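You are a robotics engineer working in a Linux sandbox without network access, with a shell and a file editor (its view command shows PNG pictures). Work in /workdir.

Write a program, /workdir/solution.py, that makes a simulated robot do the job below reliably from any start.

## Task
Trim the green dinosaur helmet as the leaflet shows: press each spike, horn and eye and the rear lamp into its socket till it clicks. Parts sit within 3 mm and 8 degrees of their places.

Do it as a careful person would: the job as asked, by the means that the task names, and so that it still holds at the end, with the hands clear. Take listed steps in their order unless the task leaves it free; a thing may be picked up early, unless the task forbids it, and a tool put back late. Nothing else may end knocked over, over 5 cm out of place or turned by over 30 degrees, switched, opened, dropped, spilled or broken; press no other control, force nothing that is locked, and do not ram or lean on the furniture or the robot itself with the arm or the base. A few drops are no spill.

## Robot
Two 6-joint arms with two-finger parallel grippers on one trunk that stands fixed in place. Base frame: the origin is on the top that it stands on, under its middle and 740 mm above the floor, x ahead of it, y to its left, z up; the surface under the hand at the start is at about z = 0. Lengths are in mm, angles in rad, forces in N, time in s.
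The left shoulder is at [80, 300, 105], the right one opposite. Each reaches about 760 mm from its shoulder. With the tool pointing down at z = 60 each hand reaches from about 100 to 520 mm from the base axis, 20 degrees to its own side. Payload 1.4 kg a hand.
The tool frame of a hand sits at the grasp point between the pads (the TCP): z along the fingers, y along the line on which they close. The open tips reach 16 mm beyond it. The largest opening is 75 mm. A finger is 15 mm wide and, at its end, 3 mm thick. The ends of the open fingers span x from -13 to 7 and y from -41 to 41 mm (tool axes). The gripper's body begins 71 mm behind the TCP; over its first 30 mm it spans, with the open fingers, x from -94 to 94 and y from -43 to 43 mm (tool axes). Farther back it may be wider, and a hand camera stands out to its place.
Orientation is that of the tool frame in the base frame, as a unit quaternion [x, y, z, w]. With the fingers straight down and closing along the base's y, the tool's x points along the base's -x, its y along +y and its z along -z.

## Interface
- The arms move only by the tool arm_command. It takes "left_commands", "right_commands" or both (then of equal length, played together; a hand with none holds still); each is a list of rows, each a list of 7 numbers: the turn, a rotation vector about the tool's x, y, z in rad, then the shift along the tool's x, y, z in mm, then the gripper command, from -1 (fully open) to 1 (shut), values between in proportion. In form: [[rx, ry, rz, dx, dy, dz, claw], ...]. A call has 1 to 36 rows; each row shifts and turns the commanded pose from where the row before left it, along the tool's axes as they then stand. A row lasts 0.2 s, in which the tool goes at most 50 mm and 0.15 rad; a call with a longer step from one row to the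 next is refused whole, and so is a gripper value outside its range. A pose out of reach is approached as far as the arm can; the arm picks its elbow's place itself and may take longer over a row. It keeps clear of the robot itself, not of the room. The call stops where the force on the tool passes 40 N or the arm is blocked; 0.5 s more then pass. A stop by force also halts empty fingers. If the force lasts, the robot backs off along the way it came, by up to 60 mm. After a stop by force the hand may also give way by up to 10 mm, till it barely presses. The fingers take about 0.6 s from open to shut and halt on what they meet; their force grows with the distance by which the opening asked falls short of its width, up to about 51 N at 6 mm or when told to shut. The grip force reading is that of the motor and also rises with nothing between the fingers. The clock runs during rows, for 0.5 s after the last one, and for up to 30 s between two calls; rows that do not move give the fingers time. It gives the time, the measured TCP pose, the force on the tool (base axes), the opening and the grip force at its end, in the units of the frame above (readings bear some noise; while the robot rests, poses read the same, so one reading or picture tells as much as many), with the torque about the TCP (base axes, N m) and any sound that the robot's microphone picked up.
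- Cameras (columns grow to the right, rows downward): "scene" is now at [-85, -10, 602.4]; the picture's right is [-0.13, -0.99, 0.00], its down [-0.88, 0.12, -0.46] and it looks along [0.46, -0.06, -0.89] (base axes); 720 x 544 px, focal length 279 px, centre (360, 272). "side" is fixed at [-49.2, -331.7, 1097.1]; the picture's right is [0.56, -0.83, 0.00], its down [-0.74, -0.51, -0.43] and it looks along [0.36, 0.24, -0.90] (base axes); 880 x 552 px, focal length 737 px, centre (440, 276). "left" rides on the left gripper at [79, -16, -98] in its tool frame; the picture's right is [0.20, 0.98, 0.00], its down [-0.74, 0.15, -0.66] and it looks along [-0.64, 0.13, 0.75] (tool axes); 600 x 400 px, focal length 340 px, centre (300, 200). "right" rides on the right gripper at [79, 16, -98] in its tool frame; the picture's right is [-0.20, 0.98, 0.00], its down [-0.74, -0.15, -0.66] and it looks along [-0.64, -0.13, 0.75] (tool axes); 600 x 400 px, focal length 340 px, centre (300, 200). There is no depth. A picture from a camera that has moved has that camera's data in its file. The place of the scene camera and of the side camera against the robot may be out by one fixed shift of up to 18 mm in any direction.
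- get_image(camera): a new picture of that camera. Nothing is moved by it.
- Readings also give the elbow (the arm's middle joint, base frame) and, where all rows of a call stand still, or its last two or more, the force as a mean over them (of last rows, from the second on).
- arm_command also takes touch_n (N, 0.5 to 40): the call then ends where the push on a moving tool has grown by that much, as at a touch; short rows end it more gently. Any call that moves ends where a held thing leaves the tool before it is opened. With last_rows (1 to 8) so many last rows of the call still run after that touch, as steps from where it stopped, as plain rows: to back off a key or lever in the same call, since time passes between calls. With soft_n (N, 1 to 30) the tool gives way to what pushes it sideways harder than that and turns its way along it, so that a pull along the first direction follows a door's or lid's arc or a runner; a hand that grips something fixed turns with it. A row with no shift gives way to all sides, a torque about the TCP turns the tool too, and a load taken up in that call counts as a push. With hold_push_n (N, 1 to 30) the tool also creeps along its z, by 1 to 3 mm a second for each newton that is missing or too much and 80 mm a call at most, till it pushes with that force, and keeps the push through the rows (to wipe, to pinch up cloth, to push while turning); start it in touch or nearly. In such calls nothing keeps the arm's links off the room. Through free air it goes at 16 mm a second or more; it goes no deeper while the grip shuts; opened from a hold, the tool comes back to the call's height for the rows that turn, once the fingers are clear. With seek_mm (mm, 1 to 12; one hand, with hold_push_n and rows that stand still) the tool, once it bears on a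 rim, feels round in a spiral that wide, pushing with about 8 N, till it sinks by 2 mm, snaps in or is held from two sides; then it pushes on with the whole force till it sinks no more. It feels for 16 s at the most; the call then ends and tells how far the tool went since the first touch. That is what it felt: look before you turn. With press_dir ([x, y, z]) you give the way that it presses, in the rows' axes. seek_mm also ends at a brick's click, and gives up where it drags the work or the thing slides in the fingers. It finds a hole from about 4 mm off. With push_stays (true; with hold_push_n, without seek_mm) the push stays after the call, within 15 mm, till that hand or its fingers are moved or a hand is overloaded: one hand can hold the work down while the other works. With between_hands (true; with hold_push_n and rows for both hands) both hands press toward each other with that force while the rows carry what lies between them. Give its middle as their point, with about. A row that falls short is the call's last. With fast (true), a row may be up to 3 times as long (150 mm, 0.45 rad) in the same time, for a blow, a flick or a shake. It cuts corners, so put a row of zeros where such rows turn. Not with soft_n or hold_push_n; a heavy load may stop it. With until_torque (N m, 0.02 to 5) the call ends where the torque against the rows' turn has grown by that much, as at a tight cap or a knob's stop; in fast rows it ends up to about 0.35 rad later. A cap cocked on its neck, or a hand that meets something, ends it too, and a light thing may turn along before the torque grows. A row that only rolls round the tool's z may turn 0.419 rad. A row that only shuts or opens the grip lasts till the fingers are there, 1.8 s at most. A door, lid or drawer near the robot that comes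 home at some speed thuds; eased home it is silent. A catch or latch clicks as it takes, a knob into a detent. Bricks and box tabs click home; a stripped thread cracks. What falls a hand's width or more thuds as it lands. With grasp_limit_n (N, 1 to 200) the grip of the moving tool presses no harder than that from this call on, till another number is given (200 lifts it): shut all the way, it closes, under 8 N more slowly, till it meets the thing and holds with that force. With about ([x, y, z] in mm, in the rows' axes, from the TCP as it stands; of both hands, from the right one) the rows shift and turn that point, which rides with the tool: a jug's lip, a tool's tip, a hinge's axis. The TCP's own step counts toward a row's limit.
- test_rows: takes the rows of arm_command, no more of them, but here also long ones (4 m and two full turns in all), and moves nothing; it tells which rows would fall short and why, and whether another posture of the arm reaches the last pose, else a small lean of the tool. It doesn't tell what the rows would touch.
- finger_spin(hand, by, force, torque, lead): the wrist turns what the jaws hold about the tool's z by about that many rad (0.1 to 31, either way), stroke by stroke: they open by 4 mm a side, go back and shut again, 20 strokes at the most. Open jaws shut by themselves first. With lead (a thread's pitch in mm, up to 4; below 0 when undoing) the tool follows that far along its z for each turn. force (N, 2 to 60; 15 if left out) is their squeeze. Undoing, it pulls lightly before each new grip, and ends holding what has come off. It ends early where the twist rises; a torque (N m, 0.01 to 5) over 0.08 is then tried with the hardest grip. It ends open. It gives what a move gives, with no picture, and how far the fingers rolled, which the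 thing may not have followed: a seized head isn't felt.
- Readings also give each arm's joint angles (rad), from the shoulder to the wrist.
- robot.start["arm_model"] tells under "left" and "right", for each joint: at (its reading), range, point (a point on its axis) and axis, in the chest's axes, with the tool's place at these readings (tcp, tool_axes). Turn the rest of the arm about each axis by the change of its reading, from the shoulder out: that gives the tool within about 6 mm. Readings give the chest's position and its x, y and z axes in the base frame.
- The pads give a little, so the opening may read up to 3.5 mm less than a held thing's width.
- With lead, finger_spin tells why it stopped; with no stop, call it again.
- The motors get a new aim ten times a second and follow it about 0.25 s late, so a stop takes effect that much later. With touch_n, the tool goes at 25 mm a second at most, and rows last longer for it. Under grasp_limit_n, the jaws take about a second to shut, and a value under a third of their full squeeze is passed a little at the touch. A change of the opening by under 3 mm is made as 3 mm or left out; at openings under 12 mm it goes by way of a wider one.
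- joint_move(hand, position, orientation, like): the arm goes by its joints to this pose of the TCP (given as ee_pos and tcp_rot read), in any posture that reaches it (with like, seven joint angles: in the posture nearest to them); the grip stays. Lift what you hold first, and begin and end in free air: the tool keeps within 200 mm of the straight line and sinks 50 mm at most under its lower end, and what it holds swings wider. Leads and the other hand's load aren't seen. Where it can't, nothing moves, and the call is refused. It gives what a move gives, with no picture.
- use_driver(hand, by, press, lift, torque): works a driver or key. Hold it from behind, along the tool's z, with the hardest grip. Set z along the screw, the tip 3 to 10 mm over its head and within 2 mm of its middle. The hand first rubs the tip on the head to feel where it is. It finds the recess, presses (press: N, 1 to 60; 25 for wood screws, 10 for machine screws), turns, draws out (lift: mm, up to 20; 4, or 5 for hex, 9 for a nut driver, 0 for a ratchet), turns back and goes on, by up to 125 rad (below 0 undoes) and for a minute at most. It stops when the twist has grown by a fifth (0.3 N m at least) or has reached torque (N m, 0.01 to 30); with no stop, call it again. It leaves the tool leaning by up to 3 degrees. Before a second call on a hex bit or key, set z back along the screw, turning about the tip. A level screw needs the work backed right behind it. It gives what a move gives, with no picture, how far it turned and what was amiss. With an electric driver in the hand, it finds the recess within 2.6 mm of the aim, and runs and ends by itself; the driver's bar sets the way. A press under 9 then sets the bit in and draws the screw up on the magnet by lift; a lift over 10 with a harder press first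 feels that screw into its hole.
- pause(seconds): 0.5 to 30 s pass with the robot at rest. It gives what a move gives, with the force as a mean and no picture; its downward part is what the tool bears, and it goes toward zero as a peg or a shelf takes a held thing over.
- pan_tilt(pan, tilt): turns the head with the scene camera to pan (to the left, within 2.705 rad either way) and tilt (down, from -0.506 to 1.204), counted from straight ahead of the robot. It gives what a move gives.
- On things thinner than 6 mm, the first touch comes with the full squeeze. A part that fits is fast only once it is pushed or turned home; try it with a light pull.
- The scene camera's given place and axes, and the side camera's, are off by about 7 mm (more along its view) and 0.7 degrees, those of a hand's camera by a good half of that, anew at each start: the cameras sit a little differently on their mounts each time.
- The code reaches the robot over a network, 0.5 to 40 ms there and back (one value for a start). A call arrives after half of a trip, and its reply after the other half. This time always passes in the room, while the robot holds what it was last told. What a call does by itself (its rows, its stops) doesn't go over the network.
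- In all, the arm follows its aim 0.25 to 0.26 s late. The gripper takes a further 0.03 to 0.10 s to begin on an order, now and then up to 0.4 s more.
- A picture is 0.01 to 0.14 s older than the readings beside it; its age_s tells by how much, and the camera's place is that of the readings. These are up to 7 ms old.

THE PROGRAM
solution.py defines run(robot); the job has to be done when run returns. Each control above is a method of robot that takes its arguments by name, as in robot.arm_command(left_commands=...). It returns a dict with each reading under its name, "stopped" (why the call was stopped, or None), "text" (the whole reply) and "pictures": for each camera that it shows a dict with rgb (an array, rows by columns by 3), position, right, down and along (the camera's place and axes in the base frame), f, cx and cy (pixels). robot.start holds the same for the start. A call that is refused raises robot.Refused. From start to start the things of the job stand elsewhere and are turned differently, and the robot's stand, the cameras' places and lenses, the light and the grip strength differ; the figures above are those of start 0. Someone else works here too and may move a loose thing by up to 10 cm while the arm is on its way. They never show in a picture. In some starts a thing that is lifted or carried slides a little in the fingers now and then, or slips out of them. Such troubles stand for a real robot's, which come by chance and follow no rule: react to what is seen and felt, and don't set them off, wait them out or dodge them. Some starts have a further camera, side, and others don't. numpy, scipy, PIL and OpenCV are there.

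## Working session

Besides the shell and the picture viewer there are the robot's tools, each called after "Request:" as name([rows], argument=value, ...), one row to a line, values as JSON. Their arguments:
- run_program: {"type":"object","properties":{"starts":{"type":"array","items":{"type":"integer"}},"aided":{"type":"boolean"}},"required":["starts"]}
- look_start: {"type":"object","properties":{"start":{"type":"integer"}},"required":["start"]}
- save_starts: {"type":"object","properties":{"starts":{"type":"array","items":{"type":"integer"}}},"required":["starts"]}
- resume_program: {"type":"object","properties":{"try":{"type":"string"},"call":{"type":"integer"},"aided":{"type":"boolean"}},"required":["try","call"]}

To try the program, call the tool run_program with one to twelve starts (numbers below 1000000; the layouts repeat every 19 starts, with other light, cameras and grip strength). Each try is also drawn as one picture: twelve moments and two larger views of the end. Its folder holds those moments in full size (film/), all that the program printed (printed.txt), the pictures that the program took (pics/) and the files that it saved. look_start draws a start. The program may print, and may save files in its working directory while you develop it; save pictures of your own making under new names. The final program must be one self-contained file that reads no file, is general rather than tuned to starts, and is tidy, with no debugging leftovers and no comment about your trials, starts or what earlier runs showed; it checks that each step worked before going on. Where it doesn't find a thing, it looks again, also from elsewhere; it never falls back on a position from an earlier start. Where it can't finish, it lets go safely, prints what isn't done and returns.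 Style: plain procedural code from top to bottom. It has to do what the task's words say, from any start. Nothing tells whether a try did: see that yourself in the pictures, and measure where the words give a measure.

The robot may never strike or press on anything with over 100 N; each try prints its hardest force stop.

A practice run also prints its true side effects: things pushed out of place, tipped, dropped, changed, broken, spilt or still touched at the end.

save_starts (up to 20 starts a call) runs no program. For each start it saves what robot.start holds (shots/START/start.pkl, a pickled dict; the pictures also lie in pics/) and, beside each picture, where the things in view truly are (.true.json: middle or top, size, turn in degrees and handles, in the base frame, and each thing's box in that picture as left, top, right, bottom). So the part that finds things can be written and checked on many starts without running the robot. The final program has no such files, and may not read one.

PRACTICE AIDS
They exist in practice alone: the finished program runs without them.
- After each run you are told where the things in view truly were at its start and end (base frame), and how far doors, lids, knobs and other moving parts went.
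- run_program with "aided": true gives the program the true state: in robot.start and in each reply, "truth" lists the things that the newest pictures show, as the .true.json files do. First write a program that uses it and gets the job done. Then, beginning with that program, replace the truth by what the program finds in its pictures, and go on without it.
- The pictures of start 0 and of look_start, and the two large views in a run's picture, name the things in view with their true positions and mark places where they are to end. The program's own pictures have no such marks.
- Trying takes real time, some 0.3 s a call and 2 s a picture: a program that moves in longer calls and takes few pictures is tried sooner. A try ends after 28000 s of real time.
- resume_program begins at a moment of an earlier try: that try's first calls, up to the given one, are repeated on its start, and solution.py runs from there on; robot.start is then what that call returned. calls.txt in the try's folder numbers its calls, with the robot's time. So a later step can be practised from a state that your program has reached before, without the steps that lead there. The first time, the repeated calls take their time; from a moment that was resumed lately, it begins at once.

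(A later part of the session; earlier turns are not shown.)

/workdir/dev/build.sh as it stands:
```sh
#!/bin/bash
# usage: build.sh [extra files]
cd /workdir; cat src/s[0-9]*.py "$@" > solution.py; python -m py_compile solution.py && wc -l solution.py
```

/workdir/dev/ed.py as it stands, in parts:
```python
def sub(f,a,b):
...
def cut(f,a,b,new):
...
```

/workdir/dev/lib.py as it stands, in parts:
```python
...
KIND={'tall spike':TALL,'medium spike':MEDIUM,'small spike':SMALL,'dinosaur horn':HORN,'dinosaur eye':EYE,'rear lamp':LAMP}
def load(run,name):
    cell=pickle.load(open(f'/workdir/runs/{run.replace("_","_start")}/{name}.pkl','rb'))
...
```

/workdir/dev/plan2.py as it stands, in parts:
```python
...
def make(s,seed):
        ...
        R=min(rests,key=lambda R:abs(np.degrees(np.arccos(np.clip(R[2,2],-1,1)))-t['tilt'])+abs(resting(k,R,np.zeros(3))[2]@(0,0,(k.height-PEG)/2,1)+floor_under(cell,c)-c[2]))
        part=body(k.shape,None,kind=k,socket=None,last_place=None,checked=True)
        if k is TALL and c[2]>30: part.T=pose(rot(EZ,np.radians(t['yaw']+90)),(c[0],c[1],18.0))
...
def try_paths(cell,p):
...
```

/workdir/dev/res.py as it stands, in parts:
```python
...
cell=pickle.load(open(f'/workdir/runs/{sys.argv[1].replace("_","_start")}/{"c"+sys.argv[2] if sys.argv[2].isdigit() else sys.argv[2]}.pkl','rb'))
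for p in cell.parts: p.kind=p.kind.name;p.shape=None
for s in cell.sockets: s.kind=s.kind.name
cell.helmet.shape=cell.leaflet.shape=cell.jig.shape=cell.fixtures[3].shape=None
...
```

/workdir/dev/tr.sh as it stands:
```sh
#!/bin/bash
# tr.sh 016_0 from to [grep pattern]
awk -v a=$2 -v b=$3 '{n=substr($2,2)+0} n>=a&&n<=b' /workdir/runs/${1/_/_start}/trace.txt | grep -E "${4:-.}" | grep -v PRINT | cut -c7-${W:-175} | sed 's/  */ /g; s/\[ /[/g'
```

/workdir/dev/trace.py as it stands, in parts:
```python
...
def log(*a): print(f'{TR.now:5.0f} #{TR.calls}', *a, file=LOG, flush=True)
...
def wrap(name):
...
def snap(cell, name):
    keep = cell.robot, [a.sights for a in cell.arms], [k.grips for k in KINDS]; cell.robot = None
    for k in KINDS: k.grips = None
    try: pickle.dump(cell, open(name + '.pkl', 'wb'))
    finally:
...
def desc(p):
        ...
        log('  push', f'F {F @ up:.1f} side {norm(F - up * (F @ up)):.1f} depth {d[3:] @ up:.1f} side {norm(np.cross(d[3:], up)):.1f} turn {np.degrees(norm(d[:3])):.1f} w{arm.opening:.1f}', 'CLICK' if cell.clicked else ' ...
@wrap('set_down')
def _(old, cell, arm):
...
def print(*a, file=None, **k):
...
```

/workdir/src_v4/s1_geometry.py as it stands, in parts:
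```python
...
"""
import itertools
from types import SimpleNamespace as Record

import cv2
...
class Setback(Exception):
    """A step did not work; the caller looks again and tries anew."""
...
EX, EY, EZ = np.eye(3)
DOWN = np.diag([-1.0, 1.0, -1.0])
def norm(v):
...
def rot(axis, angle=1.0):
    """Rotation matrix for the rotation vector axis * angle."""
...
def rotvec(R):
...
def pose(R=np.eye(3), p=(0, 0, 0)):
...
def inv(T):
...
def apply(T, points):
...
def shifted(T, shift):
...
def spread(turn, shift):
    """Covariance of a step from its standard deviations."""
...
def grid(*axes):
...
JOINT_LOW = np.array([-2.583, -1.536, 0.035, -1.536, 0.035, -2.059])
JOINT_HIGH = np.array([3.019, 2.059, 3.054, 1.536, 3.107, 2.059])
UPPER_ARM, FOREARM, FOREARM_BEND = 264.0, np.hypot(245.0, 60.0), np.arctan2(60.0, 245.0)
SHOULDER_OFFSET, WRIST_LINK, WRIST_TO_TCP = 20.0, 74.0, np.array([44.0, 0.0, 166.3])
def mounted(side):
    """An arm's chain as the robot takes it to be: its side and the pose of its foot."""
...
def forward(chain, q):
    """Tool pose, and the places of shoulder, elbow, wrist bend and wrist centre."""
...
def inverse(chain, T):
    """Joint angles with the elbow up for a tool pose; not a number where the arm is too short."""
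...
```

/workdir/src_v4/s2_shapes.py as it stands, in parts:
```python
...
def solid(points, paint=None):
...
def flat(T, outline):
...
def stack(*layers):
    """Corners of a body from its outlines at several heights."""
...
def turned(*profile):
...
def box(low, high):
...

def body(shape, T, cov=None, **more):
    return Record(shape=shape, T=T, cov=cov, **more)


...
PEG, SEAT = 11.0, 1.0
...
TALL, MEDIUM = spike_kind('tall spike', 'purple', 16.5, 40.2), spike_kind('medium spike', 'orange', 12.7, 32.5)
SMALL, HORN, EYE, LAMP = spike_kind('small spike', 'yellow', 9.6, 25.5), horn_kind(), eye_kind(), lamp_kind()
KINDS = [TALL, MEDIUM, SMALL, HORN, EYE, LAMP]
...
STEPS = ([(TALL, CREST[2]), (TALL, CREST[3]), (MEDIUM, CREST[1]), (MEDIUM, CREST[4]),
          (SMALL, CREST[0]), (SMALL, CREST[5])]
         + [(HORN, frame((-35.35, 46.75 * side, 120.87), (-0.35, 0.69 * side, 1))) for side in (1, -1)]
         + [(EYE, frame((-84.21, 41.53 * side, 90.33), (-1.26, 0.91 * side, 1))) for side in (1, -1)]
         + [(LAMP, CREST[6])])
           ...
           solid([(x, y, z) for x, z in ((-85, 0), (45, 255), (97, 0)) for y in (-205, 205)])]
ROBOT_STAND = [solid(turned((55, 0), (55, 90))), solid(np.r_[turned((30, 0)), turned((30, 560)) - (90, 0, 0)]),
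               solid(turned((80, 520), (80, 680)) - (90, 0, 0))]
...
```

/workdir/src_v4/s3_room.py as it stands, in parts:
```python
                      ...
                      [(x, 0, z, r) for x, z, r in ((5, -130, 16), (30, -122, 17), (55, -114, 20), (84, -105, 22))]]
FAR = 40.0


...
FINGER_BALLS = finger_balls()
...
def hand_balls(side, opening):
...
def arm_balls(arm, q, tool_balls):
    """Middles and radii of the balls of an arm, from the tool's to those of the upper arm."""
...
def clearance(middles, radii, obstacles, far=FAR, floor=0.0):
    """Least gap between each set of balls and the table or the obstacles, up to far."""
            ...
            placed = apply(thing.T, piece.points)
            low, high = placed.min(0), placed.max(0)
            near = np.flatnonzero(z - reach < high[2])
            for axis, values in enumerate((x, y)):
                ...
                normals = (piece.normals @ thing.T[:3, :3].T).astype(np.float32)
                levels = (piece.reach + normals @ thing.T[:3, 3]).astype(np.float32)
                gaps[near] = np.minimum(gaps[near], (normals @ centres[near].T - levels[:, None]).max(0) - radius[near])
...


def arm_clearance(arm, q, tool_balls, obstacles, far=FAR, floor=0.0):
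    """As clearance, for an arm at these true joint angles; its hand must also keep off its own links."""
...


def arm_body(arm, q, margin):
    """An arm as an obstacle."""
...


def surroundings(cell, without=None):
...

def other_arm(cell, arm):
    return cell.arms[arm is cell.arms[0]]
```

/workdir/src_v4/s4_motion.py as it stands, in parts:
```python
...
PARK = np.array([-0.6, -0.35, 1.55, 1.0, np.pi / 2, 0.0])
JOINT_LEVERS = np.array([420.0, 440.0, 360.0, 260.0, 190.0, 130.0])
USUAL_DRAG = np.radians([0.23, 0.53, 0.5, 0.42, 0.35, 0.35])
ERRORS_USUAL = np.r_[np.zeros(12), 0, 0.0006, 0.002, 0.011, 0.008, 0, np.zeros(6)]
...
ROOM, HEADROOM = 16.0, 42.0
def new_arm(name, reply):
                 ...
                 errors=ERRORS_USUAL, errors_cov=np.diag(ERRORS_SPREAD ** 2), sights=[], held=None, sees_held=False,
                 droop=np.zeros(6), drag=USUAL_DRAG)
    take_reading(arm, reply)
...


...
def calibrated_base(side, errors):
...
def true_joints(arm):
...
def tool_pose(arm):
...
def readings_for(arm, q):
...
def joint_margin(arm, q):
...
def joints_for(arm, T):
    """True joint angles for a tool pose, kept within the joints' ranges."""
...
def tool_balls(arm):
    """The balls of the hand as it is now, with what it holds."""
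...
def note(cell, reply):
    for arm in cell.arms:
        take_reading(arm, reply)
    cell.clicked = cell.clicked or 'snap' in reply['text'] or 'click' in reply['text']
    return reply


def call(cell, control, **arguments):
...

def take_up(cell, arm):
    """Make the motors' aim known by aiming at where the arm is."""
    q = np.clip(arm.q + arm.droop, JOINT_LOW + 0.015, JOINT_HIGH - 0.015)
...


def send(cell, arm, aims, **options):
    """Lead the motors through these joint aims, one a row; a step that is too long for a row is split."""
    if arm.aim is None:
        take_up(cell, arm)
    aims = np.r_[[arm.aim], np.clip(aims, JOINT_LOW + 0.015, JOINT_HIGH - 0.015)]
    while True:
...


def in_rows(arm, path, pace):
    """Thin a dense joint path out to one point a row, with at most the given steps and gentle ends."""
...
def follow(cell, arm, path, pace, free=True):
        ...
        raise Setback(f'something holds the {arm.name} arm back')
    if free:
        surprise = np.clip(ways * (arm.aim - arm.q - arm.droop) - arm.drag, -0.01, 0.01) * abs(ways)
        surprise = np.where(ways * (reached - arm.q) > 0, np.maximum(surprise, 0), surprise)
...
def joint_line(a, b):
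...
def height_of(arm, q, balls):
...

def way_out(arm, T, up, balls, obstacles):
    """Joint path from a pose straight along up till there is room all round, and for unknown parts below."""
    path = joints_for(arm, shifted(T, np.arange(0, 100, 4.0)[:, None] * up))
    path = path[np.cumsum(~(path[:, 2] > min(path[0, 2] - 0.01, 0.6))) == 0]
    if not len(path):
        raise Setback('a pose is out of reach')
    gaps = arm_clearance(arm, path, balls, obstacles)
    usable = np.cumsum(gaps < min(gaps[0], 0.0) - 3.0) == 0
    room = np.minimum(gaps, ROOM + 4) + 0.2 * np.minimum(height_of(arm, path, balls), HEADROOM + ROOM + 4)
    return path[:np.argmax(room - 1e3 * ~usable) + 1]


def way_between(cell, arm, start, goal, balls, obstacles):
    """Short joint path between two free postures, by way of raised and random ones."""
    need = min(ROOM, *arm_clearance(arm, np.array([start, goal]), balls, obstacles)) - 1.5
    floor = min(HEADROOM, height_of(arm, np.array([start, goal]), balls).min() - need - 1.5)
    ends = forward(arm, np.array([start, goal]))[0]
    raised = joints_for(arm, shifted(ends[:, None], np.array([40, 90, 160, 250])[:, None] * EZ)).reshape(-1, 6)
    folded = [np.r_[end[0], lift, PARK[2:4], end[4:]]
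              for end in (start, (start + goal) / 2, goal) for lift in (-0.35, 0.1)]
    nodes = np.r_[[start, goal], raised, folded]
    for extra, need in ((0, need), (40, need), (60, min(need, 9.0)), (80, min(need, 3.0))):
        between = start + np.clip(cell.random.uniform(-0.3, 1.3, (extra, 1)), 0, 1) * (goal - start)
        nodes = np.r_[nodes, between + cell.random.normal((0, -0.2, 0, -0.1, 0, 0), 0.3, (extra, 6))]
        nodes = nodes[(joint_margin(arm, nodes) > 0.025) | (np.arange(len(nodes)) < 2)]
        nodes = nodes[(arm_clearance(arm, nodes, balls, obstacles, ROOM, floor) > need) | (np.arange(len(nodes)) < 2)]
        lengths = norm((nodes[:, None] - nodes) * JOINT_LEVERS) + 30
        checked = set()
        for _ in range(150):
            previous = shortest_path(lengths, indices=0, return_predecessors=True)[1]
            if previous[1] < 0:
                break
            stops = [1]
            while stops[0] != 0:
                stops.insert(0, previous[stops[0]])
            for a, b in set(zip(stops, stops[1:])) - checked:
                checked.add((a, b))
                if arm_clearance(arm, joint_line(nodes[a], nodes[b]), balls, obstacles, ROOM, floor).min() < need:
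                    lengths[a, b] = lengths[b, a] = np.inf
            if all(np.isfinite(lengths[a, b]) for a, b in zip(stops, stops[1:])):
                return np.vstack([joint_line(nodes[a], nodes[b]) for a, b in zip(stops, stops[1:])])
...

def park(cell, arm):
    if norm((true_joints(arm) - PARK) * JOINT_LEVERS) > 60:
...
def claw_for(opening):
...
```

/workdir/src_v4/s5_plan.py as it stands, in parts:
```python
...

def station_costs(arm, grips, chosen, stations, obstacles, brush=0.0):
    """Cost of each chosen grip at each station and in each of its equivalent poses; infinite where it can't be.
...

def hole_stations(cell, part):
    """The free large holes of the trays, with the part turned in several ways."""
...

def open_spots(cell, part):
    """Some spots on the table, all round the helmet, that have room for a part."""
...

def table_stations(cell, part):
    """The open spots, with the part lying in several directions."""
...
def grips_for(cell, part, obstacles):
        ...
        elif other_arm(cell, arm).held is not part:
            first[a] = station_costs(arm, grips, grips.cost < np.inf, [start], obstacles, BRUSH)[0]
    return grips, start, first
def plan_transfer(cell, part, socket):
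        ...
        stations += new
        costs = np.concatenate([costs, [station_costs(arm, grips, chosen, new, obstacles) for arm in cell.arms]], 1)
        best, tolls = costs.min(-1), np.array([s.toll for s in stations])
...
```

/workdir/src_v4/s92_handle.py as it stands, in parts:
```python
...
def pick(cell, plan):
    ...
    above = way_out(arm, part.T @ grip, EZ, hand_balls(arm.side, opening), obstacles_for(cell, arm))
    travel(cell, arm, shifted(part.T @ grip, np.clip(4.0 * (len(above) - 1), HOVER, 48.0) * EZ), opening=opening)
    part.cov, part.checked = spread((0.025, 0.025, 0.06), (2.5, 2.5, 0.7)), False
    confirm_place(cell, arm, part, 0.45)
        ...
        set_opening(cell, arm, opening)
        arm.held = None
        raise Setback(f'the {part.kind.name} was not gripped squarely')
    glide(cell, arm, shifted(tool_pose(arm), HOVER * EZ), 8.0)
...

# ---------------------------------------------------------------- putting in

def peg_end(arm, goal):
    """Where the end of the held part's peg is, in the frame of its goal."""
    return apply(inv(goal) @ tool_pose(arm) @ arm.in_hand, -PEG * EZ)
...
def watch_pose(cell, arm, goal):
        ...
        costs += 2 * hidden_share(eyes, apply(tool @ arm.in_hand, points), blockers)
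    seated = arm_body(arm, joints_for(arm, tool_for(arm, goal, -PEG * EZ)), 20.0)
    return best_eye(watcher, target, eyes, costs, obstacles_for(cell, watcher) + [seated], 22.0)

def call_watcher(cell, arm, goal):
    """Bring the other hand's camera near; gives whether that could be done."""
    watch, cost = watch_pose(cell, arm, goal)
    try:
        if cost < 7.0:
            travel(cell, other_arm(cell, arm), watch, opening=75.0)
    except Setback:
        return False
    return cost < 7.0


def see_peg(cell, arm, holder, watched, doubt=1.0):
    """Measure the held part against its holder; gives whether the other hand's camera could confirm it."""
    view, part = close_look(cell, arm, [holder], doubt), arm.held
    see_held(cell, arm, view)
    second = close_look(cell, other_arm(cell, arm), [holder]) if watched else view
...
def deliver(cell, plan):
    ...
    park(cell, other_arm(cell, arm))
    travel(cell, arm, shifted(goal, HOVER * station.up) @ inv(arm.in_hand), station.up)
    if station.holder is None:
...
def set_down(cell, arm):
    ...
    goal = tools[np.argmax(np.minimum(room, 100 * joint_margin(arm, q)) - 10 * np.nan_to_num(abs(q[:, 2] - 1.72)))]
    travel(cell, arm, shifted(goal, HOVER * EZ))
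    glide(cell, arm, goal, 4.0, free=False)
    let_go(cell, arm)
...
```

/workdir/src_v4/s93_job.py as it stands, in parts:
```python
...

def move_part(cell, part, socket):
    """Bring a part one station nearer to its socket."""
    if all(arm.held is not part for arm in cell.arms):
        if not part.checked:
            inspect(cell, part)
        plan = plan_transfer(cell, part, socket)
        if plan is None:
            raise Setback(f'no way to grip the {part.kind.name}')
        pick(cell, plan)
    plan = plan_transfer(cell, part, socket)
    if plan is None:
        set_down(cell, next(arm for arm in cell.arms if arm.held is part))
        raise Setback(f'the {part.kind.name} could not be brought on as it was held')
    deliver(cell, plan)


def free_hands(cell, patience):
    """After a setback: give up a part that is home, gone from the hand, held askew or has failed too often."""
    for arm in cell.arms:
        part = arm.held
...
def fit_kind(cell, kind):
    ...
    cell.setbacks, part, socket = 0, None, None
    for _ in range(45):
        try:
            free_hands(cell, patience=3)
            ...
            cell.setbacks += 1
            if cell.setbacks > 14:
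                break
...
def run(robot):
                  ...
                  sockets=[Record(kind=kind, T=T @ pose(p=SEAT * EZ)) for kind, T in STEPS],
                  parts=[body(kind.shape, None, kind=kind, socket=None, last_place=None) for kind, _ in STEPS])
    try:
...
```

```bash
cd /workdir/dev; cat > p1.py <<'E'
from ed import *
sub('s1_geometry.py','import itertools\n','import itertools\nimport re\n')
sub('s2_shapes.py','''def body(shape, T, cov=None, **more):
    return Record(shape=shape, T=T, cov=cov, **more)''','''def body(shape, T, cov=None, pad=0.0, **more):
    """A shape at a pose, with the covariance of that pose; as an obstacle it counts as thicker by pad."""
    return Record(shape=shape, T=T, cov=cov, pad=pad, **more)''')
cut('s2_shapes.py','ROBOT_STAND = [',None,'''ROBOT_STAND = [solid(turned((48, 0), (48, 90))), solid(np.r_[turned((30, 0)), turned((30, 560)) - (90, 0, 0)]),
               solid(turned((80, 520), (80, 680)) - (90, 0, 0))]
ROBOT_STAND += [solid(points + (60, 300 * side, 0)) for side in (1, -1)
                for points in (box((-42, -104, 0), (42, 104, 16)), turned((48, 0), (56, 135)))]
''')
sub('s3_room.py','FAR = 40.0\n','''HAND_CORNERS = np.r_[grid((0,), (-38, 38), (8,)), grid((-40,), (-48, 48), (-30,)), grid((-88, 0), (-55, 55), (-62,)),
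                     [(84, 0, -108)]]
FAR = 40.0
''')
sub('s3_room.py','''            low, high = placed.min(0), placed.max(0)
''','''            low, high = placed.min(0) - thing.pad, placed.max(0) + thing.pad
''')
sub('s3_room.py','levels = (piece.reach + normals @ thing.T[:3, 3])','levels = (piece.reach + thing.pad + normals @ thing.T[:3, 3])')
cut('s3_room.py','def arm_clearance(','def arm_body(','''def from_refused(arm, q):
    """How far these joint angles are from each posture that the robot would not take."""
    return norm((q[..., None, :] - arm.refused) * JOINT_LEVERS)


def own_gap(arm, q):
    """Gap between a hand and its own upper arm, or between the arm and a refused posture."""
    T, links = forward(arm, q)
    points, upper = apply(T, HAND_CORNERS) - links[..., :1, :], links[..., 1:2, :] - links[..., :1, :]
    along = np.clip((points * upper).sum(-1, keepdims=True) / UPPER_ARM ** 2, 0, 1)
    return np.minimum(norm(points - along * upper).min(-1) - 66, from_refused(arm, q).min(-1, initial=np.inf) - 20)


def arm_clearance(arm, q, tool_balls, obstacles, far=FAR, floor=0.0):
    """As clearance, for an arm at these true joint angles."""
    return np.minimum(clearance(*arm_balls(arm, q, tool_balls), obstacles, far, floor), own_gap(arm, q))


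def gaps_apart(arm, q, tool_balls, groups, far):
    """The gaps to the table, to the arm itself and to each group of obstacles, side by side."""
    middles, radii = arm_balls(arm, q, tool_balls)
    return np.stack([clearance(middles, radii, [], np.inf), np.minimum(own_gap(arm, q), far)]
                    + [clearance(middles, radii, group, far, -np.inf) for group in groups], -1)


def grouped(arm, q, tool_balls, obstacles, near):
    """Each obstacle that is near the arm in one of these postures by itself, and all the others together."""
    gaps = gaps_apart(arm, q, tool_balls, [[thing] for thing in obstacles], near).min(0)[2:]
    return ([[thing] for thing, gap in zip(obstacles, gaps) if gap < near]
            + [[thing for thing, gap in zip(obstacles, gaps) if gap >= near]])


''')
sub('s3_room.py','''def other_arm(''','''def guarded(cell, obstacles, pad):
    """The obstacles with a pad round the helmet and its trim: it is light and tips at a touch."""
    return [body(thing.shape, thing.T, pad=pad) if thing is cell.helmet or getattr(thing, 'socket', None) else thing
            for thing in obstacles]


def other_arm(''')
sub('s4_motion.py','JOINT_LEVERS = np.array([420.0, 440.0, 360.0, 260.0, 190.0, 130.0])\n','')
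sub('s1_geometry.py','UPPER_ARM, FOREARM,','JOINT_LEVERS = np.array([420.0, 440.0, 360.0, 260.0, 190.0, 130.0])\nUPPER_ARM, FOREARM,')
sub('s4_motion.py','droop=np.zeros(6), drag=USUAL_DRAG)','droop=np.zeros(6), drag=USUAL_DRAG, aim_is_sure=False, refused=np.zeros((0, 6)))')
cut('s4_motion.py','def take_up(','def in_rows(','''def within_range(aims):
    return np.clip(aims, JOINT_LOW + 0.015, JOINT_HIGH - 0.015)


def take_up(cell, arm):
    """If the motors' aim is not known, aim at where the arm is. Close to its own body the robot may refuse that."""
    if arm.aim is not None:
        return
    arm.aim, arm.aim_is_sure = within_range(arm.q + arm.droop), True
    T = forward(mounted(arm.side), arm.aim)[0]
    try:
        call(cell, 'joint_move', hand=arm.name, position=T[:3, 3].tolist(), like=np.insert(arm.aim, 2, 0).tolist(),
             orientation=Rotation.from_matrix(T[:3, :3]).as_quat().tolist())
    except Setback:
        arm.aim_is_sure = False


def rows_through(arm, aims):
    poses = forward(mounted(arm.side), aims)[0]
    steps = inv(poses[:-1]) @ poses[1:]
    return np.c_[rotvec(steps[:, :3, :3]), steps[:, :3, 3], np.full(len(steps), arm.claw)]


def send(cell, arm, aims):
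    """Lead the motors through these joint aims, one a row; a step that is too long for a row is split."""
    take_up(cell, arm)
    aims = np.r_[[arm.aim], within_range(aims)]
    while True:
        rows = rows_through(arm, aims)
        long = np.flatnonzero((norm(rows[:, :3]) > 0.147) | (norm(rows[:, 3:6]) > 49))
        if not len(long):
            break
        aims = np.insert(aims, long + 1, (aims[long] + aims[long + 1]) / 2, axis=0)
    arm.aim = None
    for first in range(0, len(rows), 36):
        reply = call(cell, 'arm_command', **{arm.name + '_commands': rows[first:first + 36].tolist()})
        if reply['stopped']:
            raise Setback(f'the {arm.name} arm was stopped: {reply["stopped"]}')
        if 'out of reach' in reply['text']:
            arm.refused = np.r_[arm.refused, [true_joints(arm)]]
            raise Setback(f'the {arm.name} arm fell short')
    arm.aim = aims[-1] if arm.aim_is_sure else None


def check_reach(cell, arm, path):
    """Ask the robot whether it would follow a path; it keeps clear of its own body by rules of its own."""
    take_up(cell, arm)
    path = path[np.unique(np.linspace(len(path) - 1, 0, 36).astype(int))]
    rows = rows_through(arm, np.r_[[arm.aim], within_range(readings_for(arm, path) + arm.droop)])
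    try:
        short = re.search(r'short: row (\\d+)', cell.robot.test_rows(**{arm.name + '_commands': rows.tolist()})['text'])
    except cell.robot.Refused:
        return
    if short and arm.aim_is_sure:
        arm.refused = np.r_[arm.refused, [path[int(short[1]) - 1]]]
        raise Setback(f'the {arm.name} arm would fall short')


''')
sub('s4_motion.py','''    if arm.aim is None:
        take_up(cell, arm)
''','''    take_up(cell, arm)
''')
sub('s92_handle.py','''    if arm.aim is None:
        take_up(cell, arm)
''','''    take_up(cell, arm)
''')
sub('s4_motion.py','''    if free:
        surprise''','''    if free and arm.aim is not None:
        surprise''')
cut('s4_motion.py','def way_out(','def park(','''def way_out(arm, T, up, balls, obstacles):
    """Joint path from a pose straight along up till there is room all round, and for unknown parts below."""
    path = joints_for(arm, shifted(T, np.arange(0, 100, 4.0)[:, None] * up))
    path = path[np.cumsum(~(path[:, 2] > min(path[0, 2] - 0.01, 0.6))) == 0]
    if not len(path):
        raise Setback('a pose is out of reach')
    gaps = gaps_apart(arm, path, balls, grouped(arm, path[:1], balls, obstacles, ROOM), ROOM + 4)
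    usable = np.cumsum((gaps < np.minimum(gaps[0] - 3.0, 3.0)).any(1)) == 0
    room = (np.minimum(gaps, ROOM + 4) - ROOM).sum(1) + 0.2 * np.minimum(gaps[:, 0], HEADROOM + ROOM + 4)
    return path[:np.argmax(room - 1e3 * ~usable) + 1]


def way_between(cell, arm, start, goal, balls, obstacles):
    """Short joint path between two postures, by way of raised and random ones.

    Where an end lies close to an obstacle, the path may be as close to that one, but only near that end.
    """
    ends = np.array([start, goal])
    groups = grouped(arm, ends, balls, obstacles, ROOM + 2)
    headroom = np.r_[HEADROOM, np.zeros(len(groups) + 1)]
    at_ends = gaps_apart(arm, ends, balls, groups, ROOM + 2) - 1.5

    def is_free(q, need):
        leave = 0.06 * norm((q[:, None] - ends) * JOINT_LEVERS)[..., None] * (headroom == 0)
        needed = np.minimum(need + headroom, (at_ends + leave).min(1))
        return (gaps_apart(arm, q, balls, groups, ROOM + 2) >= needed).all(1)

    raised = joints_for(arm, shifted(forward(arm, ends)[0][:, None], np.array([40, 90, 160, 250])[:, None] * EZ))
    folded = [np.r_[end[0], lift, PARK[2:4], end[4:]]
              for end in (start, (start + goal) / 2, goal) for lift in (-0.35, 0.1)]
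    nodes = np.r_[ends, raised.reshape(-1, 6), folded]
    for extra, need in ((0, ROOM), (40, ROOM), (60, 11.0), (120, 7.0)):
        between = start + np.clip(cell.random.uniform(-0.3, 1.3, (extra, 1)), 0, 1) * (goal - start)
        scatter = cell.random.normal((0, -0.2, 0, -0.1, 0, 0), 0.3, (extra, 6)) * cell.random.uniform(0.3, 1.2, (extra, 1))
        nodes = np.r_[nodes, between + scatter]
        nodes = nodes[(joint_margin(arm, nodes) > 0.025) | (np.arange(len(nodes)) < 2)]
        nodes = nodes[is_free(nodes, need)]
        lengths = norm((nodes[:, None] - nodes) * JOINT_LEVERS) + 30
        checked = set()
        for _ in range(150):
            previous = shortest_path(lengths, indices=0, return_predecessors=True)[1]
            if previous[1] < 0:
                break
            stops = [1]
            while stops[0] != 0:
                stops.insert(0, previous[stops[0]])
            for a, b in set(zip(stops, stops[1:])) - checked:
                checked.add((a, b))
                if not is_free(joint_line(nodes[a], nodes[b]), need).all():
                    lengths[a, b] = lengths[b, a] = np.inf
            if all(np.isfinite(lengths[a, b]) for a, b in zip(stops, stops[1:])):
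                return np.vstack([joint_line(nodes[a], nodes[b]) for a, b in zip(stops, stops[1:])])
    raise Setback(f'no free way for the {arm.name} arm')


def obstacles_for(cell, arm):
    other = other_arm(cell, arm)
    return guarded(cell, surroundings(cell, arm.held), 3.0) + [arm_body(other, true_joints(other), 35.0)]


def travel(cell, arm, goal, up=EZ, opening=None, onward=0.0):
    """Move to a tool pose round all obstacles, leaving along arm.way_up and arriving against up.

    The arm has to be able to go onward from there by that much.
    """
    obstacles, balls = obstacles_for(cell, arm), tool_balls(arm)
    if opening is not None:
        balls = np.r_[balls, hand_balls(arm.side, opening)[:2 * len(FINGER_BALLS)]]
    leaving = way_out(arm, tool_pose(arm), arm.way_up, balls, obstacles)
    if len(leaving) > 1:
        follow(cell, arm, leaving, np.clip(1.3 * arm_clearance(arm, leaving, balls, obstacles), 9.0, 30.0))
    arm.base = calibrated_base(arm.side, arm.errors)
    arriving = way_out(arm, goal, up, balls, obstacles)[::-1]
    path = np.r_[way_between(cell, arm, true_joints(arm), arriving[0], balls, obstacles), arriving]
    check_reach(cell, arm, np.r_[path, [joints_for(arm, shifted(goal, -onward * up))]])
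    arm.way_up, arm.claw = up, arm.claw if opening is None else claw_for(opening)
    follow(cell, arm, path, np.clip(1.3 * arm_clearance(arm, path, balls, obstacles), 9.0, 42.0))


''')
E
python p1.py; grep -n "send(" ../src/*.py | grep -v "def send"; grep -n "take_up" ../src/*.py
```

```text
../src/s4_motion.py:190:    send(cell, arm, aims[1:])
../src/s4_motion.py:299:    send(cell, arm, [arm.aim])
../src/s92_handle.py:199:        send(cell, arm, arm.aim + np.linspace(0, 1, 4)[1:, None] * (deeper + harder))
../src/s92_handle.py:205:        send(cell, arm, np.linspace(arm.aim, arm.q + arm.droop, 4)[1:])
../src/s4_motion.py:111:def take_up(cell, arm):
../src/s4_motion.py:132:    take_up(cell, arm)
../src/s4_motion.py:153:    take_up(cell, arm)
../src/s4_motion.py:181:    take_up(cell, arm)
../src/s4_motion.py:298:    take_up(cell, arm)
../src/s92_handle.py:194:    take_up(cell, arm)
```

```bash
cd /workdir/dev; cat > p2.py <<'E'
from ed import *
sub('s4_motion.py',"room = (np.minimum(gaps, ROOM + 4) - ROOM).sum(1) + 0.2 * np.minimum(gaps[:, 0], HEADROOM + ROOM + 4)",
 "room = 4 * np.minimum(gaps[:, 0], HEADROOM + ROOM + 4) - (np.maximum(ROOM + 4 - gaps, 0) ** 2).sum(1)")
cut('s5_plan.py','def station_costs(','def hole_stations(','''def posture_cost(arm, q):
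    """Against a leaning wrist, a stretched or folded elbow, and postures near the robot's body or refused ones."""
    stand = clearance(*arm_balls(arm, q, hand_balls(arm.side, 40.0)), [body(ROBOT_STAND, np.eye(4))], 25.0, -np.inf)
    return (0.3 * (q[:, 4] - np.pi / 2) ** 2 + 5 * np.maximum(abs(q[:, 2] - 1.72) - 0.55, 0) ** 2
            + 2.5 * np.maximum(1 - np.minimum(stand, own_gap(arm, q)) / 25, 0) ** 2
            + 3 * np.exp(-(from_refused(arm, q) / 80) ** 2).sum(1))


def station_costs(arm, grips, chosen, stations, obstacles, brush=0.0):
    """Cost of each chosen grip at each station and in each of its equivalent poses; infinite where it can't be.

    At a price, the hand may come that much nearer to the obstacles than its margins allow, and brush them.
    """
    poses, up = np.array([s.poses for s in stations]), np.array([s.up for s in stations])
    costs = np.full((len(stations), len(grips.T), poses.shape[1]), np.inf, np.float32)
    lowest = grips.T[chosen] @ np.array([(84, 0, -105, 1), (-82, 0, -60, 1), (1.5, 0, 15, 1), (0, 0, -1, 0)]).T
    index = np.argwhere((np.einsum('spi,gik->sgpk', poses[..., 2, :], lowest) > (21, 15, 1, -0.2)).all(-1))
    index[:, 1] = np.flatnonzero(chosen)[index[:, 1]]
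    tools = poses[index[:, 0], index[:, 2]] @ grips.T[index[:, 1]]
    q = np.stack([inverse(arm, tools), inverse(arm, shifted(tools, HOVER * up[index[:, 0]]))], 1)
    leeway = grips.leeway[index[:, 1]]
    margin = joint_margin(arm, q).min(1) + leeway / 100
    for width in np.unique(grips.width):
        keep = np.flatnonzero((margin > 0.03) & (grips.width[index[:, 1]] == width))
        balls = grip_balls(arm, width)
        keep = keep[height_of(arm, q[keep, 0], balls) + leeway[keep] > 0]
        gap = np.full(len(keep), 6.0)
        for level in (0, 1):
            gap = np.minimum(gap, arm_clearance(arm, q[keep, level], balls, obstacles, 6.0, -2.0 - brush))
            free = gap + leeway[keep] + brush > 0
            keep, gap = keep[free], gap[free]
        slack, joints = margin[keep], q[keep, 0]
        if stations[0].socket is not None and len(keep):
            pressed = joints + push_angles(arm, joints, poses[0, 0, :3, 3], -PUSH * up[0])
            slack = np.minimum(slack, joint_margin(arm, pressed) + 0.03)
        cost = 0.8 * (1 - gap / 6) ** 2 + 3 * np.maximum(-gap - leeway[keep], 0) + posture_cost(arm, joints)
        cost += 1.5 * np.maximum(1 - slack / 0.2, 0) ** 2
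        if stations[0].holder is not None:
            cost += blind_cost(arm, tools[keep], grips.pitch[index[keep, 1]])
        costs[tuple(index[keep].T)] = np.where(slack > 0.02, cost, np.inf)
    return costs


''')
cut('s5_plan.py','def open_spots(','def table_stations(','''def room_at(cell, part, spots):
    """How far these spots on the table are from all but that part."""
    obstacles = surroundings(cell, part)
    return np.min([clearance(spots[:, None] + z * EZ, 0.0, obstacles, far=90, floor=-90) for z in (8, 150)], 0)


def open_spots(cell, part):
    """Some spots on the table, all round the helmet, that have room for a part."""
    spots = grid(np.arange(140, 520, 20), np.arange(-640, 420, 20), (0,))
    favourites = np.array([(190, 0), (190, -140), (200, 130), (330, 300), (500, 100), (230, -560), (480, -100)])
    room = room_at(cell, part, spots)
    chosen = np.unique(np.argmax(room - 0.25 * norm(spots[:, :2] - favourites[:, None]), 1))
    return spots[chosen[room[chosen] > min(50, room[chosen].max() - 1)]]


''')
sub('s5_plan.py',"first[a] = station_costs(arm, grips, grips.cost < np.inf, [start], obstacles, BRUSH)[0]",
 "first[a] = station_costs(arm, grips, grips.cost < np.inf, [start], guarded(cell, obstacles, 7.0), BRUSH)[0]")
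sub('s5_plan.py',"        costs = np.concatenate([costs, [station_costs(arm, grips, chosen, new, obstacles) for arm in cell.arms]], 1)",
 "        around = obstacles if new[0].socket else guarded(cell, obstacles, 6.0)\n        costs = np.concatenate([costs, [station_costs(arm, grips, chosen, new, around) for arm in cell.arms]], 1)")
sub('s92_handle.py',"""    travel(cell, arm, shifted(part.T @ grip, np.clip(4.0 * (len(above) - 1), HOVER, 48.0) * EZ), opening=opening)
""","""    height = np.clip(4.0 * (len(above) - 1), HOVER, 48.0)
    travel(cell, arm, shifted(part.T @ grip, height * EZ), opening=opening, onward=height)
""")
sub('s92_handle.py',"travel(cell, arm, shifted(goal, HOVER * station.up) @ inv(arm.in_hand), station.up)","travel(cell, arm, shifted(goal, HOVER * station.up) @ inv(arm.in_hand), station.up, onward=HOVER)")
sub('s92_handle.py',"    travel(cell, arm, shifted(goal, HOVER * EZ))\n","    travel(cell, arm, shifted(goal, HOVER * EZ), onward=HOVER)\n")
sub('s92_handle.py',"seated = arm_body(arm, joints_for(arm, tool_for(arm, goal, -PEG * EZ)), 20.0)","seated = arm_body(arm, joints_for(arm, tool_for(arm, goal, -PEG * EZ)), 35.0)")
cut('s92_handle.py','def call_watcher(','def see_peg(','''def call_watcher(cell, arm, goal):
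    """Bring the other hand's camera near; gives whether that could be done."""
    for _ in range(3):
        watch, cost = watch_pose(cell, arm, goal)
        if cost > 7.0:
            break
        try:
            travel(cell, other_arm(cell, arm), watch, opening=75.0)
            return True
        except Setback as setback:
            print('Looking for another view:', setback)
    return False


''')
sub('s92_handle.py','''

# ---------------------------------------------------------------- putting in
''','''

def plan_shove(cell, part, length):
    """An arm, its tool pose with the fingertips behind the part, and the level way toward more room."""
    points, count = apply(part.T, part.kind.probes), 3000
    middle = np.r_[points.mean(0)[:2], points[:, 2].min() + max(0.5 * np.ptp(points[:, 2]), 6.0)]
    ways = rot(EZ, cell.random.uniform(0, 2 * np.pi, count))[:, 0]
    leans = cell.random.normal(0, 0.35, (count, 3)) * (1, 1, 0)
    R = rot(leans) @ rot(EZ, cell.random.uniform(0, 2 * np.pi, count)) @ DOWN
    reach = (points - middle) @ ways.T
    tools = pose(R, middle + ways * (reach.min(0) - 13)[:, None] - R @ (-1, 0, 15))
    ends = middle * (1, 1, 0) + length * ways
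    remote = np.min([norm(ends - arm.base[:3, 3]) for arm in cell.arms], 0)
    worth = room_at(cell, part, ends) - 0.7 * np.ptp(reach, axis=0) - 0.3 * np.maximum(remote - 480, 0) - 8 * norm(leans)
    for share in (0.2, 0.6, 1.0):
        worth -= 1e3 * (clearance(points + 2 * EZ + share * length * ways[:, None], 0.0, cell.fixtures) < -2)
    obstacles, options = guarded(cell, surroundings(cell, part), 5.0), []
    for arm in cell.arms:
        shifts = [HOVER * EZ + 0 * ways] + [share * (length + 10) * ways for share in (0, 0.3, 0.65, 1)]
        q, balls = np.array([inverse(arm, shifted(tools, shift)) for shift in shifts]), hand_balls(arm.side, 3.0)
        keep = np.flatnonzero((joint_margin(arm, q).min(0) > 0.05) & (worth > -500))
        gap = np.minimum(arm_clearance(arm, q[:, keep], balls, obstacles, 8.0, -4.0).min(0),
                         arm_clearance(arm, q[:2, keep], balls, [part], 8.0, -4.0).min(0))
        worths = worth[keep] + 3 * gap - 6 * posture_cost(arm, q[1, keep])
        options += [(value, arm, k) for value, k in zip(worths[gap > 0], keep[gap > 0])]
    if not options:
        raise Setback(f'no way to grip or to push the {part.kind.name}')
    _, arm, k = max(options, key=lambda option: option[0])
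    return arm, inv(part.T) @ tools[k], ways[k]


def shove(cell, part, length=45.0):
    """Push a part that can't be gripped as it lies toward more room; one that stands on edge falls flat."""
    arm, behind, way = plan_shove(cell, part, length)
    park(cell, other_arm(cell, arm))
    travel(cell, arm, shifted(part.T @ behind, HOVER * EZ), opening=3.0, onward=HOVER)
    part.cov, part.checked = spread((0.025, 0.025, 0.06), (2.5, 2.5, 0.7)), False
    confirm_place(cell, arm, part, 0.35)
    settle(cell, arm, part.T @ behind)
    end, part.T = shifted(part.T @ behind, (length + 10) * way), shifted(part.T, length * way)
    glide(cell, arm, end, 5.0, free=False)
    ease(cell, arm)
    glide(cell, arm, shifted(tool_pose(arm), HOVER * EZ - 6.0 * way))


# ---------------------------------------------------------------- putting in
''')
cut('s93_job.py','def move_part(','def free_hands(','''def move_part(cell, part, socket):
    """Bring a part one station nearer to its socket."""
    if all(arm.held is not part for arm in cell.arms):
        if not part.checked:
            inspect(cell, part)
        plan, part.misses = plan_transfer(cell, part, socket), part.misses + 1
        if plan is None or part.misses % 5 == 0:
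            shove(cell, part)
            return
        pick(cell, plan)
        part.misses = 0
    plan = plan_transfer(cell, part, socket)
    if plan is None:
        set_down(cell, next(arm for arm in cell.arms if arm.held is part))
        raise Setback(f'the {part.kind.name} could not be brought on as it was held')
    deliver(cell, plan)


''')
sub('s93_job.py','''            arm.held = None
            lose(part)''','''            part.T, arm.held = tool_pose(arm) @ arm.in_hand, None
            lose(part)''')
sub('s93_job.py','''    for _ in range(45):
''','''    for arm in cell.arms:
        arm.refused = arm.refused[:0]
    for _ in range(60):
''')
sub('s93_job.py','cell.setbacks > 14','cell.setbacks > 24')
sub('s93_job.py','socket=None, last_place=None) for kind, _ in STEPS])','socket=None, last_place=None, misses=0)\n                         for kind, _ in STEPS])')
sub('/workdir/dev/lib.py','''    for k in KINDS:
        if k.grips''','''    upgrade(cell)
    for k in KINDS:
        if k.grips''')
sub('/workdir/dev/lib.py','def load(','''def upgrade(cell):
    for t in cell.parts+cell.fixtures: t.pad=0.0; t.misses=0
    cell.fixtures[3].shape=ROBOT_STAND
    for a in cell.arms:
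        if not hasattr(a,'refused'): a.refused=np.zeros((0,6)); a.aim_is_sure=True
def load(''')
sub('/workdir/dev/res.py',"for p in cell.parts: p.kind=p.kind.name;p.shape=None\n","upgrade(cell)\nfor p in cell.parts: p.kind=p.kind.name;p.shape=None\n")
sub('/workdir/dev/plan2.py',"last_place=None,checked=True","last_place=None,checked=True,misses=0")
sub('/workdir/dev/trace.py',"@wrap('set_down')","""@wrap('shove')
def _(old, cell, part):
    snap(cell, f'c{TR.calls}'); T = part.T; log('SHOVE', part.kind.name, T[:3, 3]); old(cell, part); log(' shoved to', part.T[:3, 3])
@wrap('set_down')""")
E
python p2.py; cat > e1.py <<'E'
from lib import *
from plan2 import desc, try_paths
def show(cell,part,socket):
    t=time.time(); p=plan_transfer(cell,part,socket); print(part.kind.name,part.T[:3,3],desc(p),p and (round(p.cost,1),p.goal[:3,3],try_paths(cell,p)),round(time.time()-t,1))
    t=time.time()
    try: arm,b,w=plan_shove(cell,part,45.); print(' shove',arm.name,w,(part.T@b)[:3,2],round(time.time()-t,1))
    except Setback as e: print(e)
for run,name,kind in (('018_22','c208',MEDIUM),('018_30','c565',HORN),('018_27','c252',MEDIUM),('018_27','c274',MEDIUM),('018_32','c920',LAMP),('018_25','c339',MEDIUM)):
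    cell=load(run,name)
    for a in cell.arms: a.q=readings_for(a,PARK); a.base=calibrated_base(a.side,a.errors)
    part=loose_parts(cell,kind)[0]
    if run=='018_25': part.T=resting(kind,rot(EZ,1.0)@kind.rests[1],np.array([441,-237,0.]))
    show(cell,part,open_sockets(cell,kind)[0])
E
OMP_NUM_THREADS=1 python e1.py
```

```text
medium spike [ 132.66 -232.75    6.19] l44p110>T (np.float64(12.2), array([485.38, 150.69,   6.  ]), '') 22.0
 shove left [ 0.2  -0.98  0.  ] [-0.06 -0.46 -0.89] 1.5
horn [ 148.36 -285.42   11.47] l19p50>H (np.float64(16.5), array([367.96,  25.83,  17.61]), 'w2.2') 22.8
 shove left [1.   0.06 0.  ] [ 0.19  0.03 -0.98] 0.9
medium spike [ 354.61 -362.78    5.68] r27p85>T (np.float64(9.0), array([ 505.38, -109.31,    6.  ]), '') 21.6
 shove right [0.6 0.8 0. ] [ 0.09  0.01 -1.  ] 0.8
medium spike [148.19 139.23   5.62] r27p-45>H (np.float64(5.3), array([229.6, 148.4,  17.8]), 'w2.0') 22.0
 shove left [-0.97 -0.23  0.  ] [-0.31 -0.18 -0.93] 2.4
lamp [123.68 100.18  12.41] l22p-40>T (np.float64(6.3), array([321.55, 357.32,  20.6 ]), '') 17.1
 shove right [ 0.01 -1.    0.  ] [ 0.04 -0.14 -0.99] 2.3
medium spike [ 435.94 -244.88   18.  ] NONE None 18.2
 shove right [0.35 0.94 0.  ] [ 0.14  0.2  -0.97] 1.8
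```

```bash
cd /workdir/dev; cat > why.py <<'E'
from lib import *
def why(cell,part,top=3):
    obstacles=surroundings(cell,part); grips,start,first=grips_for(cell,part,obstacles)
    names=['helmet','jig','leaf','stand','tray0','tray1']+[p.kind.name for p in obstacles[6:]]
    for a,arm in enumerate(cell.arms):
        tot=first[a]+grips.cost[:,None]; order=np.argsort(tot.ravel())
        print(arm.name,np.isfinite(tot).sum())
        seen=set()
        for o in order[:np.isfinite(tot).sum()]:
            g,k=np.unravel_index(o,tot.shape); key=(round(grips.width[g]),round(grips.pitch[g]*2),k//4)
            if key in seen: continue
            seen.add(key)
            if len(seen)>top: break
            T=start.poses[k]@grips.T[g]; q=inverse(arm,np.array([T,shifted(T,HOVER*EZ)]))
            gaps=gaps_apart(arm,q,grip_balls(arm,grips.width[g]),[[t] for t in obstacles],20.).min(0)
            print(f'  w{grips.width[g]:.0f} p{np.degrees(grips.pitch[g]):.0f} {tot[g,k]:.1f} post {posture_cost(arm,q[:1])[0]:.1f}',np.degrees(q[0]).round(0),{n:round(float(v)) for n,v in zip(['floor','own']+names,gaps) if v<15})
if __name__=='__main__':
  for run,name,kind in (('018_22','c208',MEDIUM),('018_30','c565',HORN)):
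    cell=load(run,name)
    for a in cell.arms: a.q=readings_for(a,PARK); a.base=calibrated_base(a.side,a.errors)
    why(cell,loose_parts(cell,kind)[0],4)
E
OMP_NUM_THREADS=1 python why.py
```

```text
left 4
  w44 p110 4.4 post 1.8 [82. 54. 48. 59. 97. 25.] {'floor': 1, 'jig': 3, 'stand': 1}
  w44 p290 4.4 post 1.8 [82. 54. 48. 59. 97. 25.] {'floor': 1, 'jig': 3, 'stand': 1}
  w29 p-60 5.7 post 1.2 [ 77.  45.  67.  44.  70. -35.] {'floor': 2, 'helmet': 10, 'jig': 6, 'stand': 7}
right 0
left 9
  w19 p50 12.7 post 4.1 [ 77.  40.  84.   7.  75. -12.] {'floor': 8, 'stand': -2}
right 1
  w19 p-45 21.5 post 3.6 [-32.  15. 137.  71.  77.  14.] {'floor': 3, 'own': -5, 'jig': 9, 'tray1': -3}
```

```bash
cd /workdir/dev; cat > exp.py <<'E'
def go(cell):
    call(cell, 'pause', seconds=0.5)
    for arm in cell.arms: arm.aim = None
    log('done', fit_kind(cell, MEDIUM))
E
python res.py 018_25 349 dev/exp.py | tail -c 60
```

```text
py'], returncode=0, stdout='2327 solution.py\n', stderr='')
```

Request:
resume_program(try="018_start25", call=351)

```text
start 25: the program ran to its end; ended at 1797 s after 349 calls; force stops 0; side effects: none; picture: runs/022_start25/film.png
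truly, at the start (base frame, mm): small spike middle [171.0, 222.0, 6.0], turned -138.0 degrees; medium spike middle [140.0, -591.0, 6.0], turned 118.0 degrees; tall spike middle [308.0, 30.0, 33.0], turned -90.0 degrees; tall spike middle [233.0, -510.0, 33.0], turned -90.0 degrees; medium spike middle [126.0, 142.0, 6.0], turned -62.0 degrees; small spike middle [280.0, -313.0, 6.0], turned 71.0 degrees; dinosaur horn middle [286.0, -23.0, 25.0], turned -135.0 degrees; dinosaur horn middle [188.0, -383.0, 25.0], turned -136.0 degrees; dinosaur eye middle [274.0, 220.0, 16.0], turned -158.0 degrees; dinosaur eye middle [74.0, -496.0, 16.0], turned 17.0 degrees; rear lamp middle [381.0, 159.0, 11.0], turned -104.0 degrees; dinosaur helmet middle [270.0, -170.0, 78.0], turned -90.0 degrees; leaflet middle [530.0, -474.0, 133.0], turned -95.0 degrees
truly, at the end (base frame, mm): small spike middle [171.0, 222.0, 6.0], turned -138.0 degrees; medium spike middle [209.0, -170.0, 138.0], turned -91.0 degrees; tall spike middle [276.0, -170.0, 157.0], turned -91.0 degrees; tall spike middle [241.0, -170.0, 154.0], turned -91.0 degrees; medium spike middle [311.0, -171.0, 147.0], turned -91.0 degrees; small spike middle [280.0, -313.0, 6.0], turned 71.0 degrees; dinosaur horn middle [286.0, -23.0, 25.0], turned -135.0 degrees; dinosaur horn middle [188.0, -383.0, 25.0], turned -136.0 degrees; dinosaur eye middle [274.0, 220.0, 16.0], turned -158.0 degrees; dinosaur eye middle [74.0, -496.0, 16.0], turned 17.0 degrees; rear lamp middle [381.0, 159.0, 11.0], turned -104.0 degrees; dinosaur helmet middle [271.0, -170.0, 78.0], turned -91.0 degrees
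real 1725 sim 1797 clicked 4
```

```bash
cd /workdir; W=150 dev/tr.sh 022_25 0 9999 'PICK|DELIVER|SETBACK|HEARD|inspect|STOP|search|SHOVE|shoved|Error|done|TAP'
```

```text
#354 search [355.0 -270.0 24.0]
#360 inspect medium spike [441.3 -236.4 17.8] tilt 121 moved [1.5 1.1 -0.1]
#360 SHOVE medium spike [441.3 -236.4 17.8]
#367 shoved to [454.5 -191.8 17.9]
#375 inspect medium spike [452.5 -190.4 17.8] tilt 120 moved [-2.0 1.4 -0.1]
#375 SHOVE medium spike [452.5 -190.4 17.8]
#384 shoved to [482.4 -155.1 17.7]
#394 inspect medium spike [471.0 -161.8 17.8] tilt 120 moved [-11.4 -6.7 0.1]
#394 SHOVE medium spike [471.0 -161.8 17.8]
#404 shoved to [509.3 -138.8 17.8]
#411 inspect medium spike [486.7 -140.2 17.8] tilt 120 moved [-22.6 -1.4 -0.0]
#411 SHOVE medium spike [486.7 -140.2 17.8]
#420 shoved to [510.3 -102.1 17.7]
#428 inspect medium spike [499.2 -104.8 17.9] tilt 119 moved [-11.1 -2.8 0.2]
#428 SHOVE medium spike [499.2 -104.8 17.9]
#436 shoved to [508.7 -147.4 17.8]
#445 inspect medium spike [506.0 -140.8 17.7] tilt 120 moved [-2.7 6.6 -0.1]
#445 SHOVE medium spike [506.0 -140.8 17.7]
#452 shoved to [499.4 -97.0 17.6]
#459 inspect medium spike [502.2 -98.7 17.8] tilt 120 moved [2.8 -1.7 0.2]
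#459 SHOVE medium spike [502.2 -98.7 17.8]
#469 shoved to [509.6 -142.0 17.8]
#477 inspect medium spike [507.3 -146.0 17.8] tilt 119 moved [-2.3 -3.9 0.0]
#477 SHOVE medium spike [507.3 -146.0 17.8]
#486 shoved to [502.4 -102.1 17.7]
#493 inspect medium spike [501.7 -104.8 17.8] tilt 120 moved [-0.7 -2.7 0.1]
#493 SHOVE medium spike [501.7 -104.8 17.8]
#505 shoved to [510.2 -150.5 17.7]
#514 inspect medium spike [514.9 -142.3 17.8] tilt 120 moved [4.6 8.2 0.2]
#514 SHOVE medium spike [514.9 -142.3 17.8]
#525 shoved to [509.3 -98.4 17.8]
#532 inspect medium spike [503.5 -103.0 17.8] tilt 120 moved [-5.8 -4.6 -0.0]
#532 SHOVE medium spike [503.5 -103.0 17.8]
#543 shoved to [511.3 -148.1 17.7]
#552 inspect medium spike [513.2 -153.4 17.6] tilt 120 moved [2.0 -5.4 -0.1]
#552 SHOVE medium spike [513.2 -153.4 17.6]
#562 SETBACK a pose is out of reach
#569 inspect medium spike [492.7 -86.0 5.8] tilt 90 moved [-16.7 22.7 -11.8]
#569 PICK medium spike right w27 p280 c1.4 ->T 9.5 [140.0 130.8 6.0]
#578 DELIVER medium spike right w27 p280 c1.4 ->T 9.5 [140.0 130.8 6.0]
#597 inspect medium spike [143.8 132.7 5.8] tilt 89 moved [2.0 2.8 -7.0]
#597 PICK medium spike right w27 p-45 c2.0 ->H 5.0 [234.0 101.0 18.0]
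#611 DELIVER medium spike right w27 p-45 c2.0 ->H 4.9 [234.0 101.0 18.0]
#629 TAP from [0.0 -0.0 4.0] read [-0.5 1.7 -11.5] seen [-0.3 1.0 -10.4] W
#630 SETBACK the right arm fell short
#630 DELIVER medium spike right w27 p-45 c2.0 ->H 4.8 [234.1 -505.2 17.7]
#652 TAP from [0.0 0.0 4.1] read [1.7 -0.4 -10.1] seen [1.2 -0.3 -9.1] -
#660 PICK medium spike right w12 p20 c0.1 ->S 0.3 [215.2 -167.1 129.3]
#671 DELIVER medium spike right w12 p20 c0.1 ->S 0.5 [215.2 -167.1 129.3]
#688 TAP from [0.0 0.0 4.0] read [-0.1 0.0 -9.9] seen [2.0 -0.3 -12.6] -
#693 HEARD ['heard: snap']
#698 done True
```

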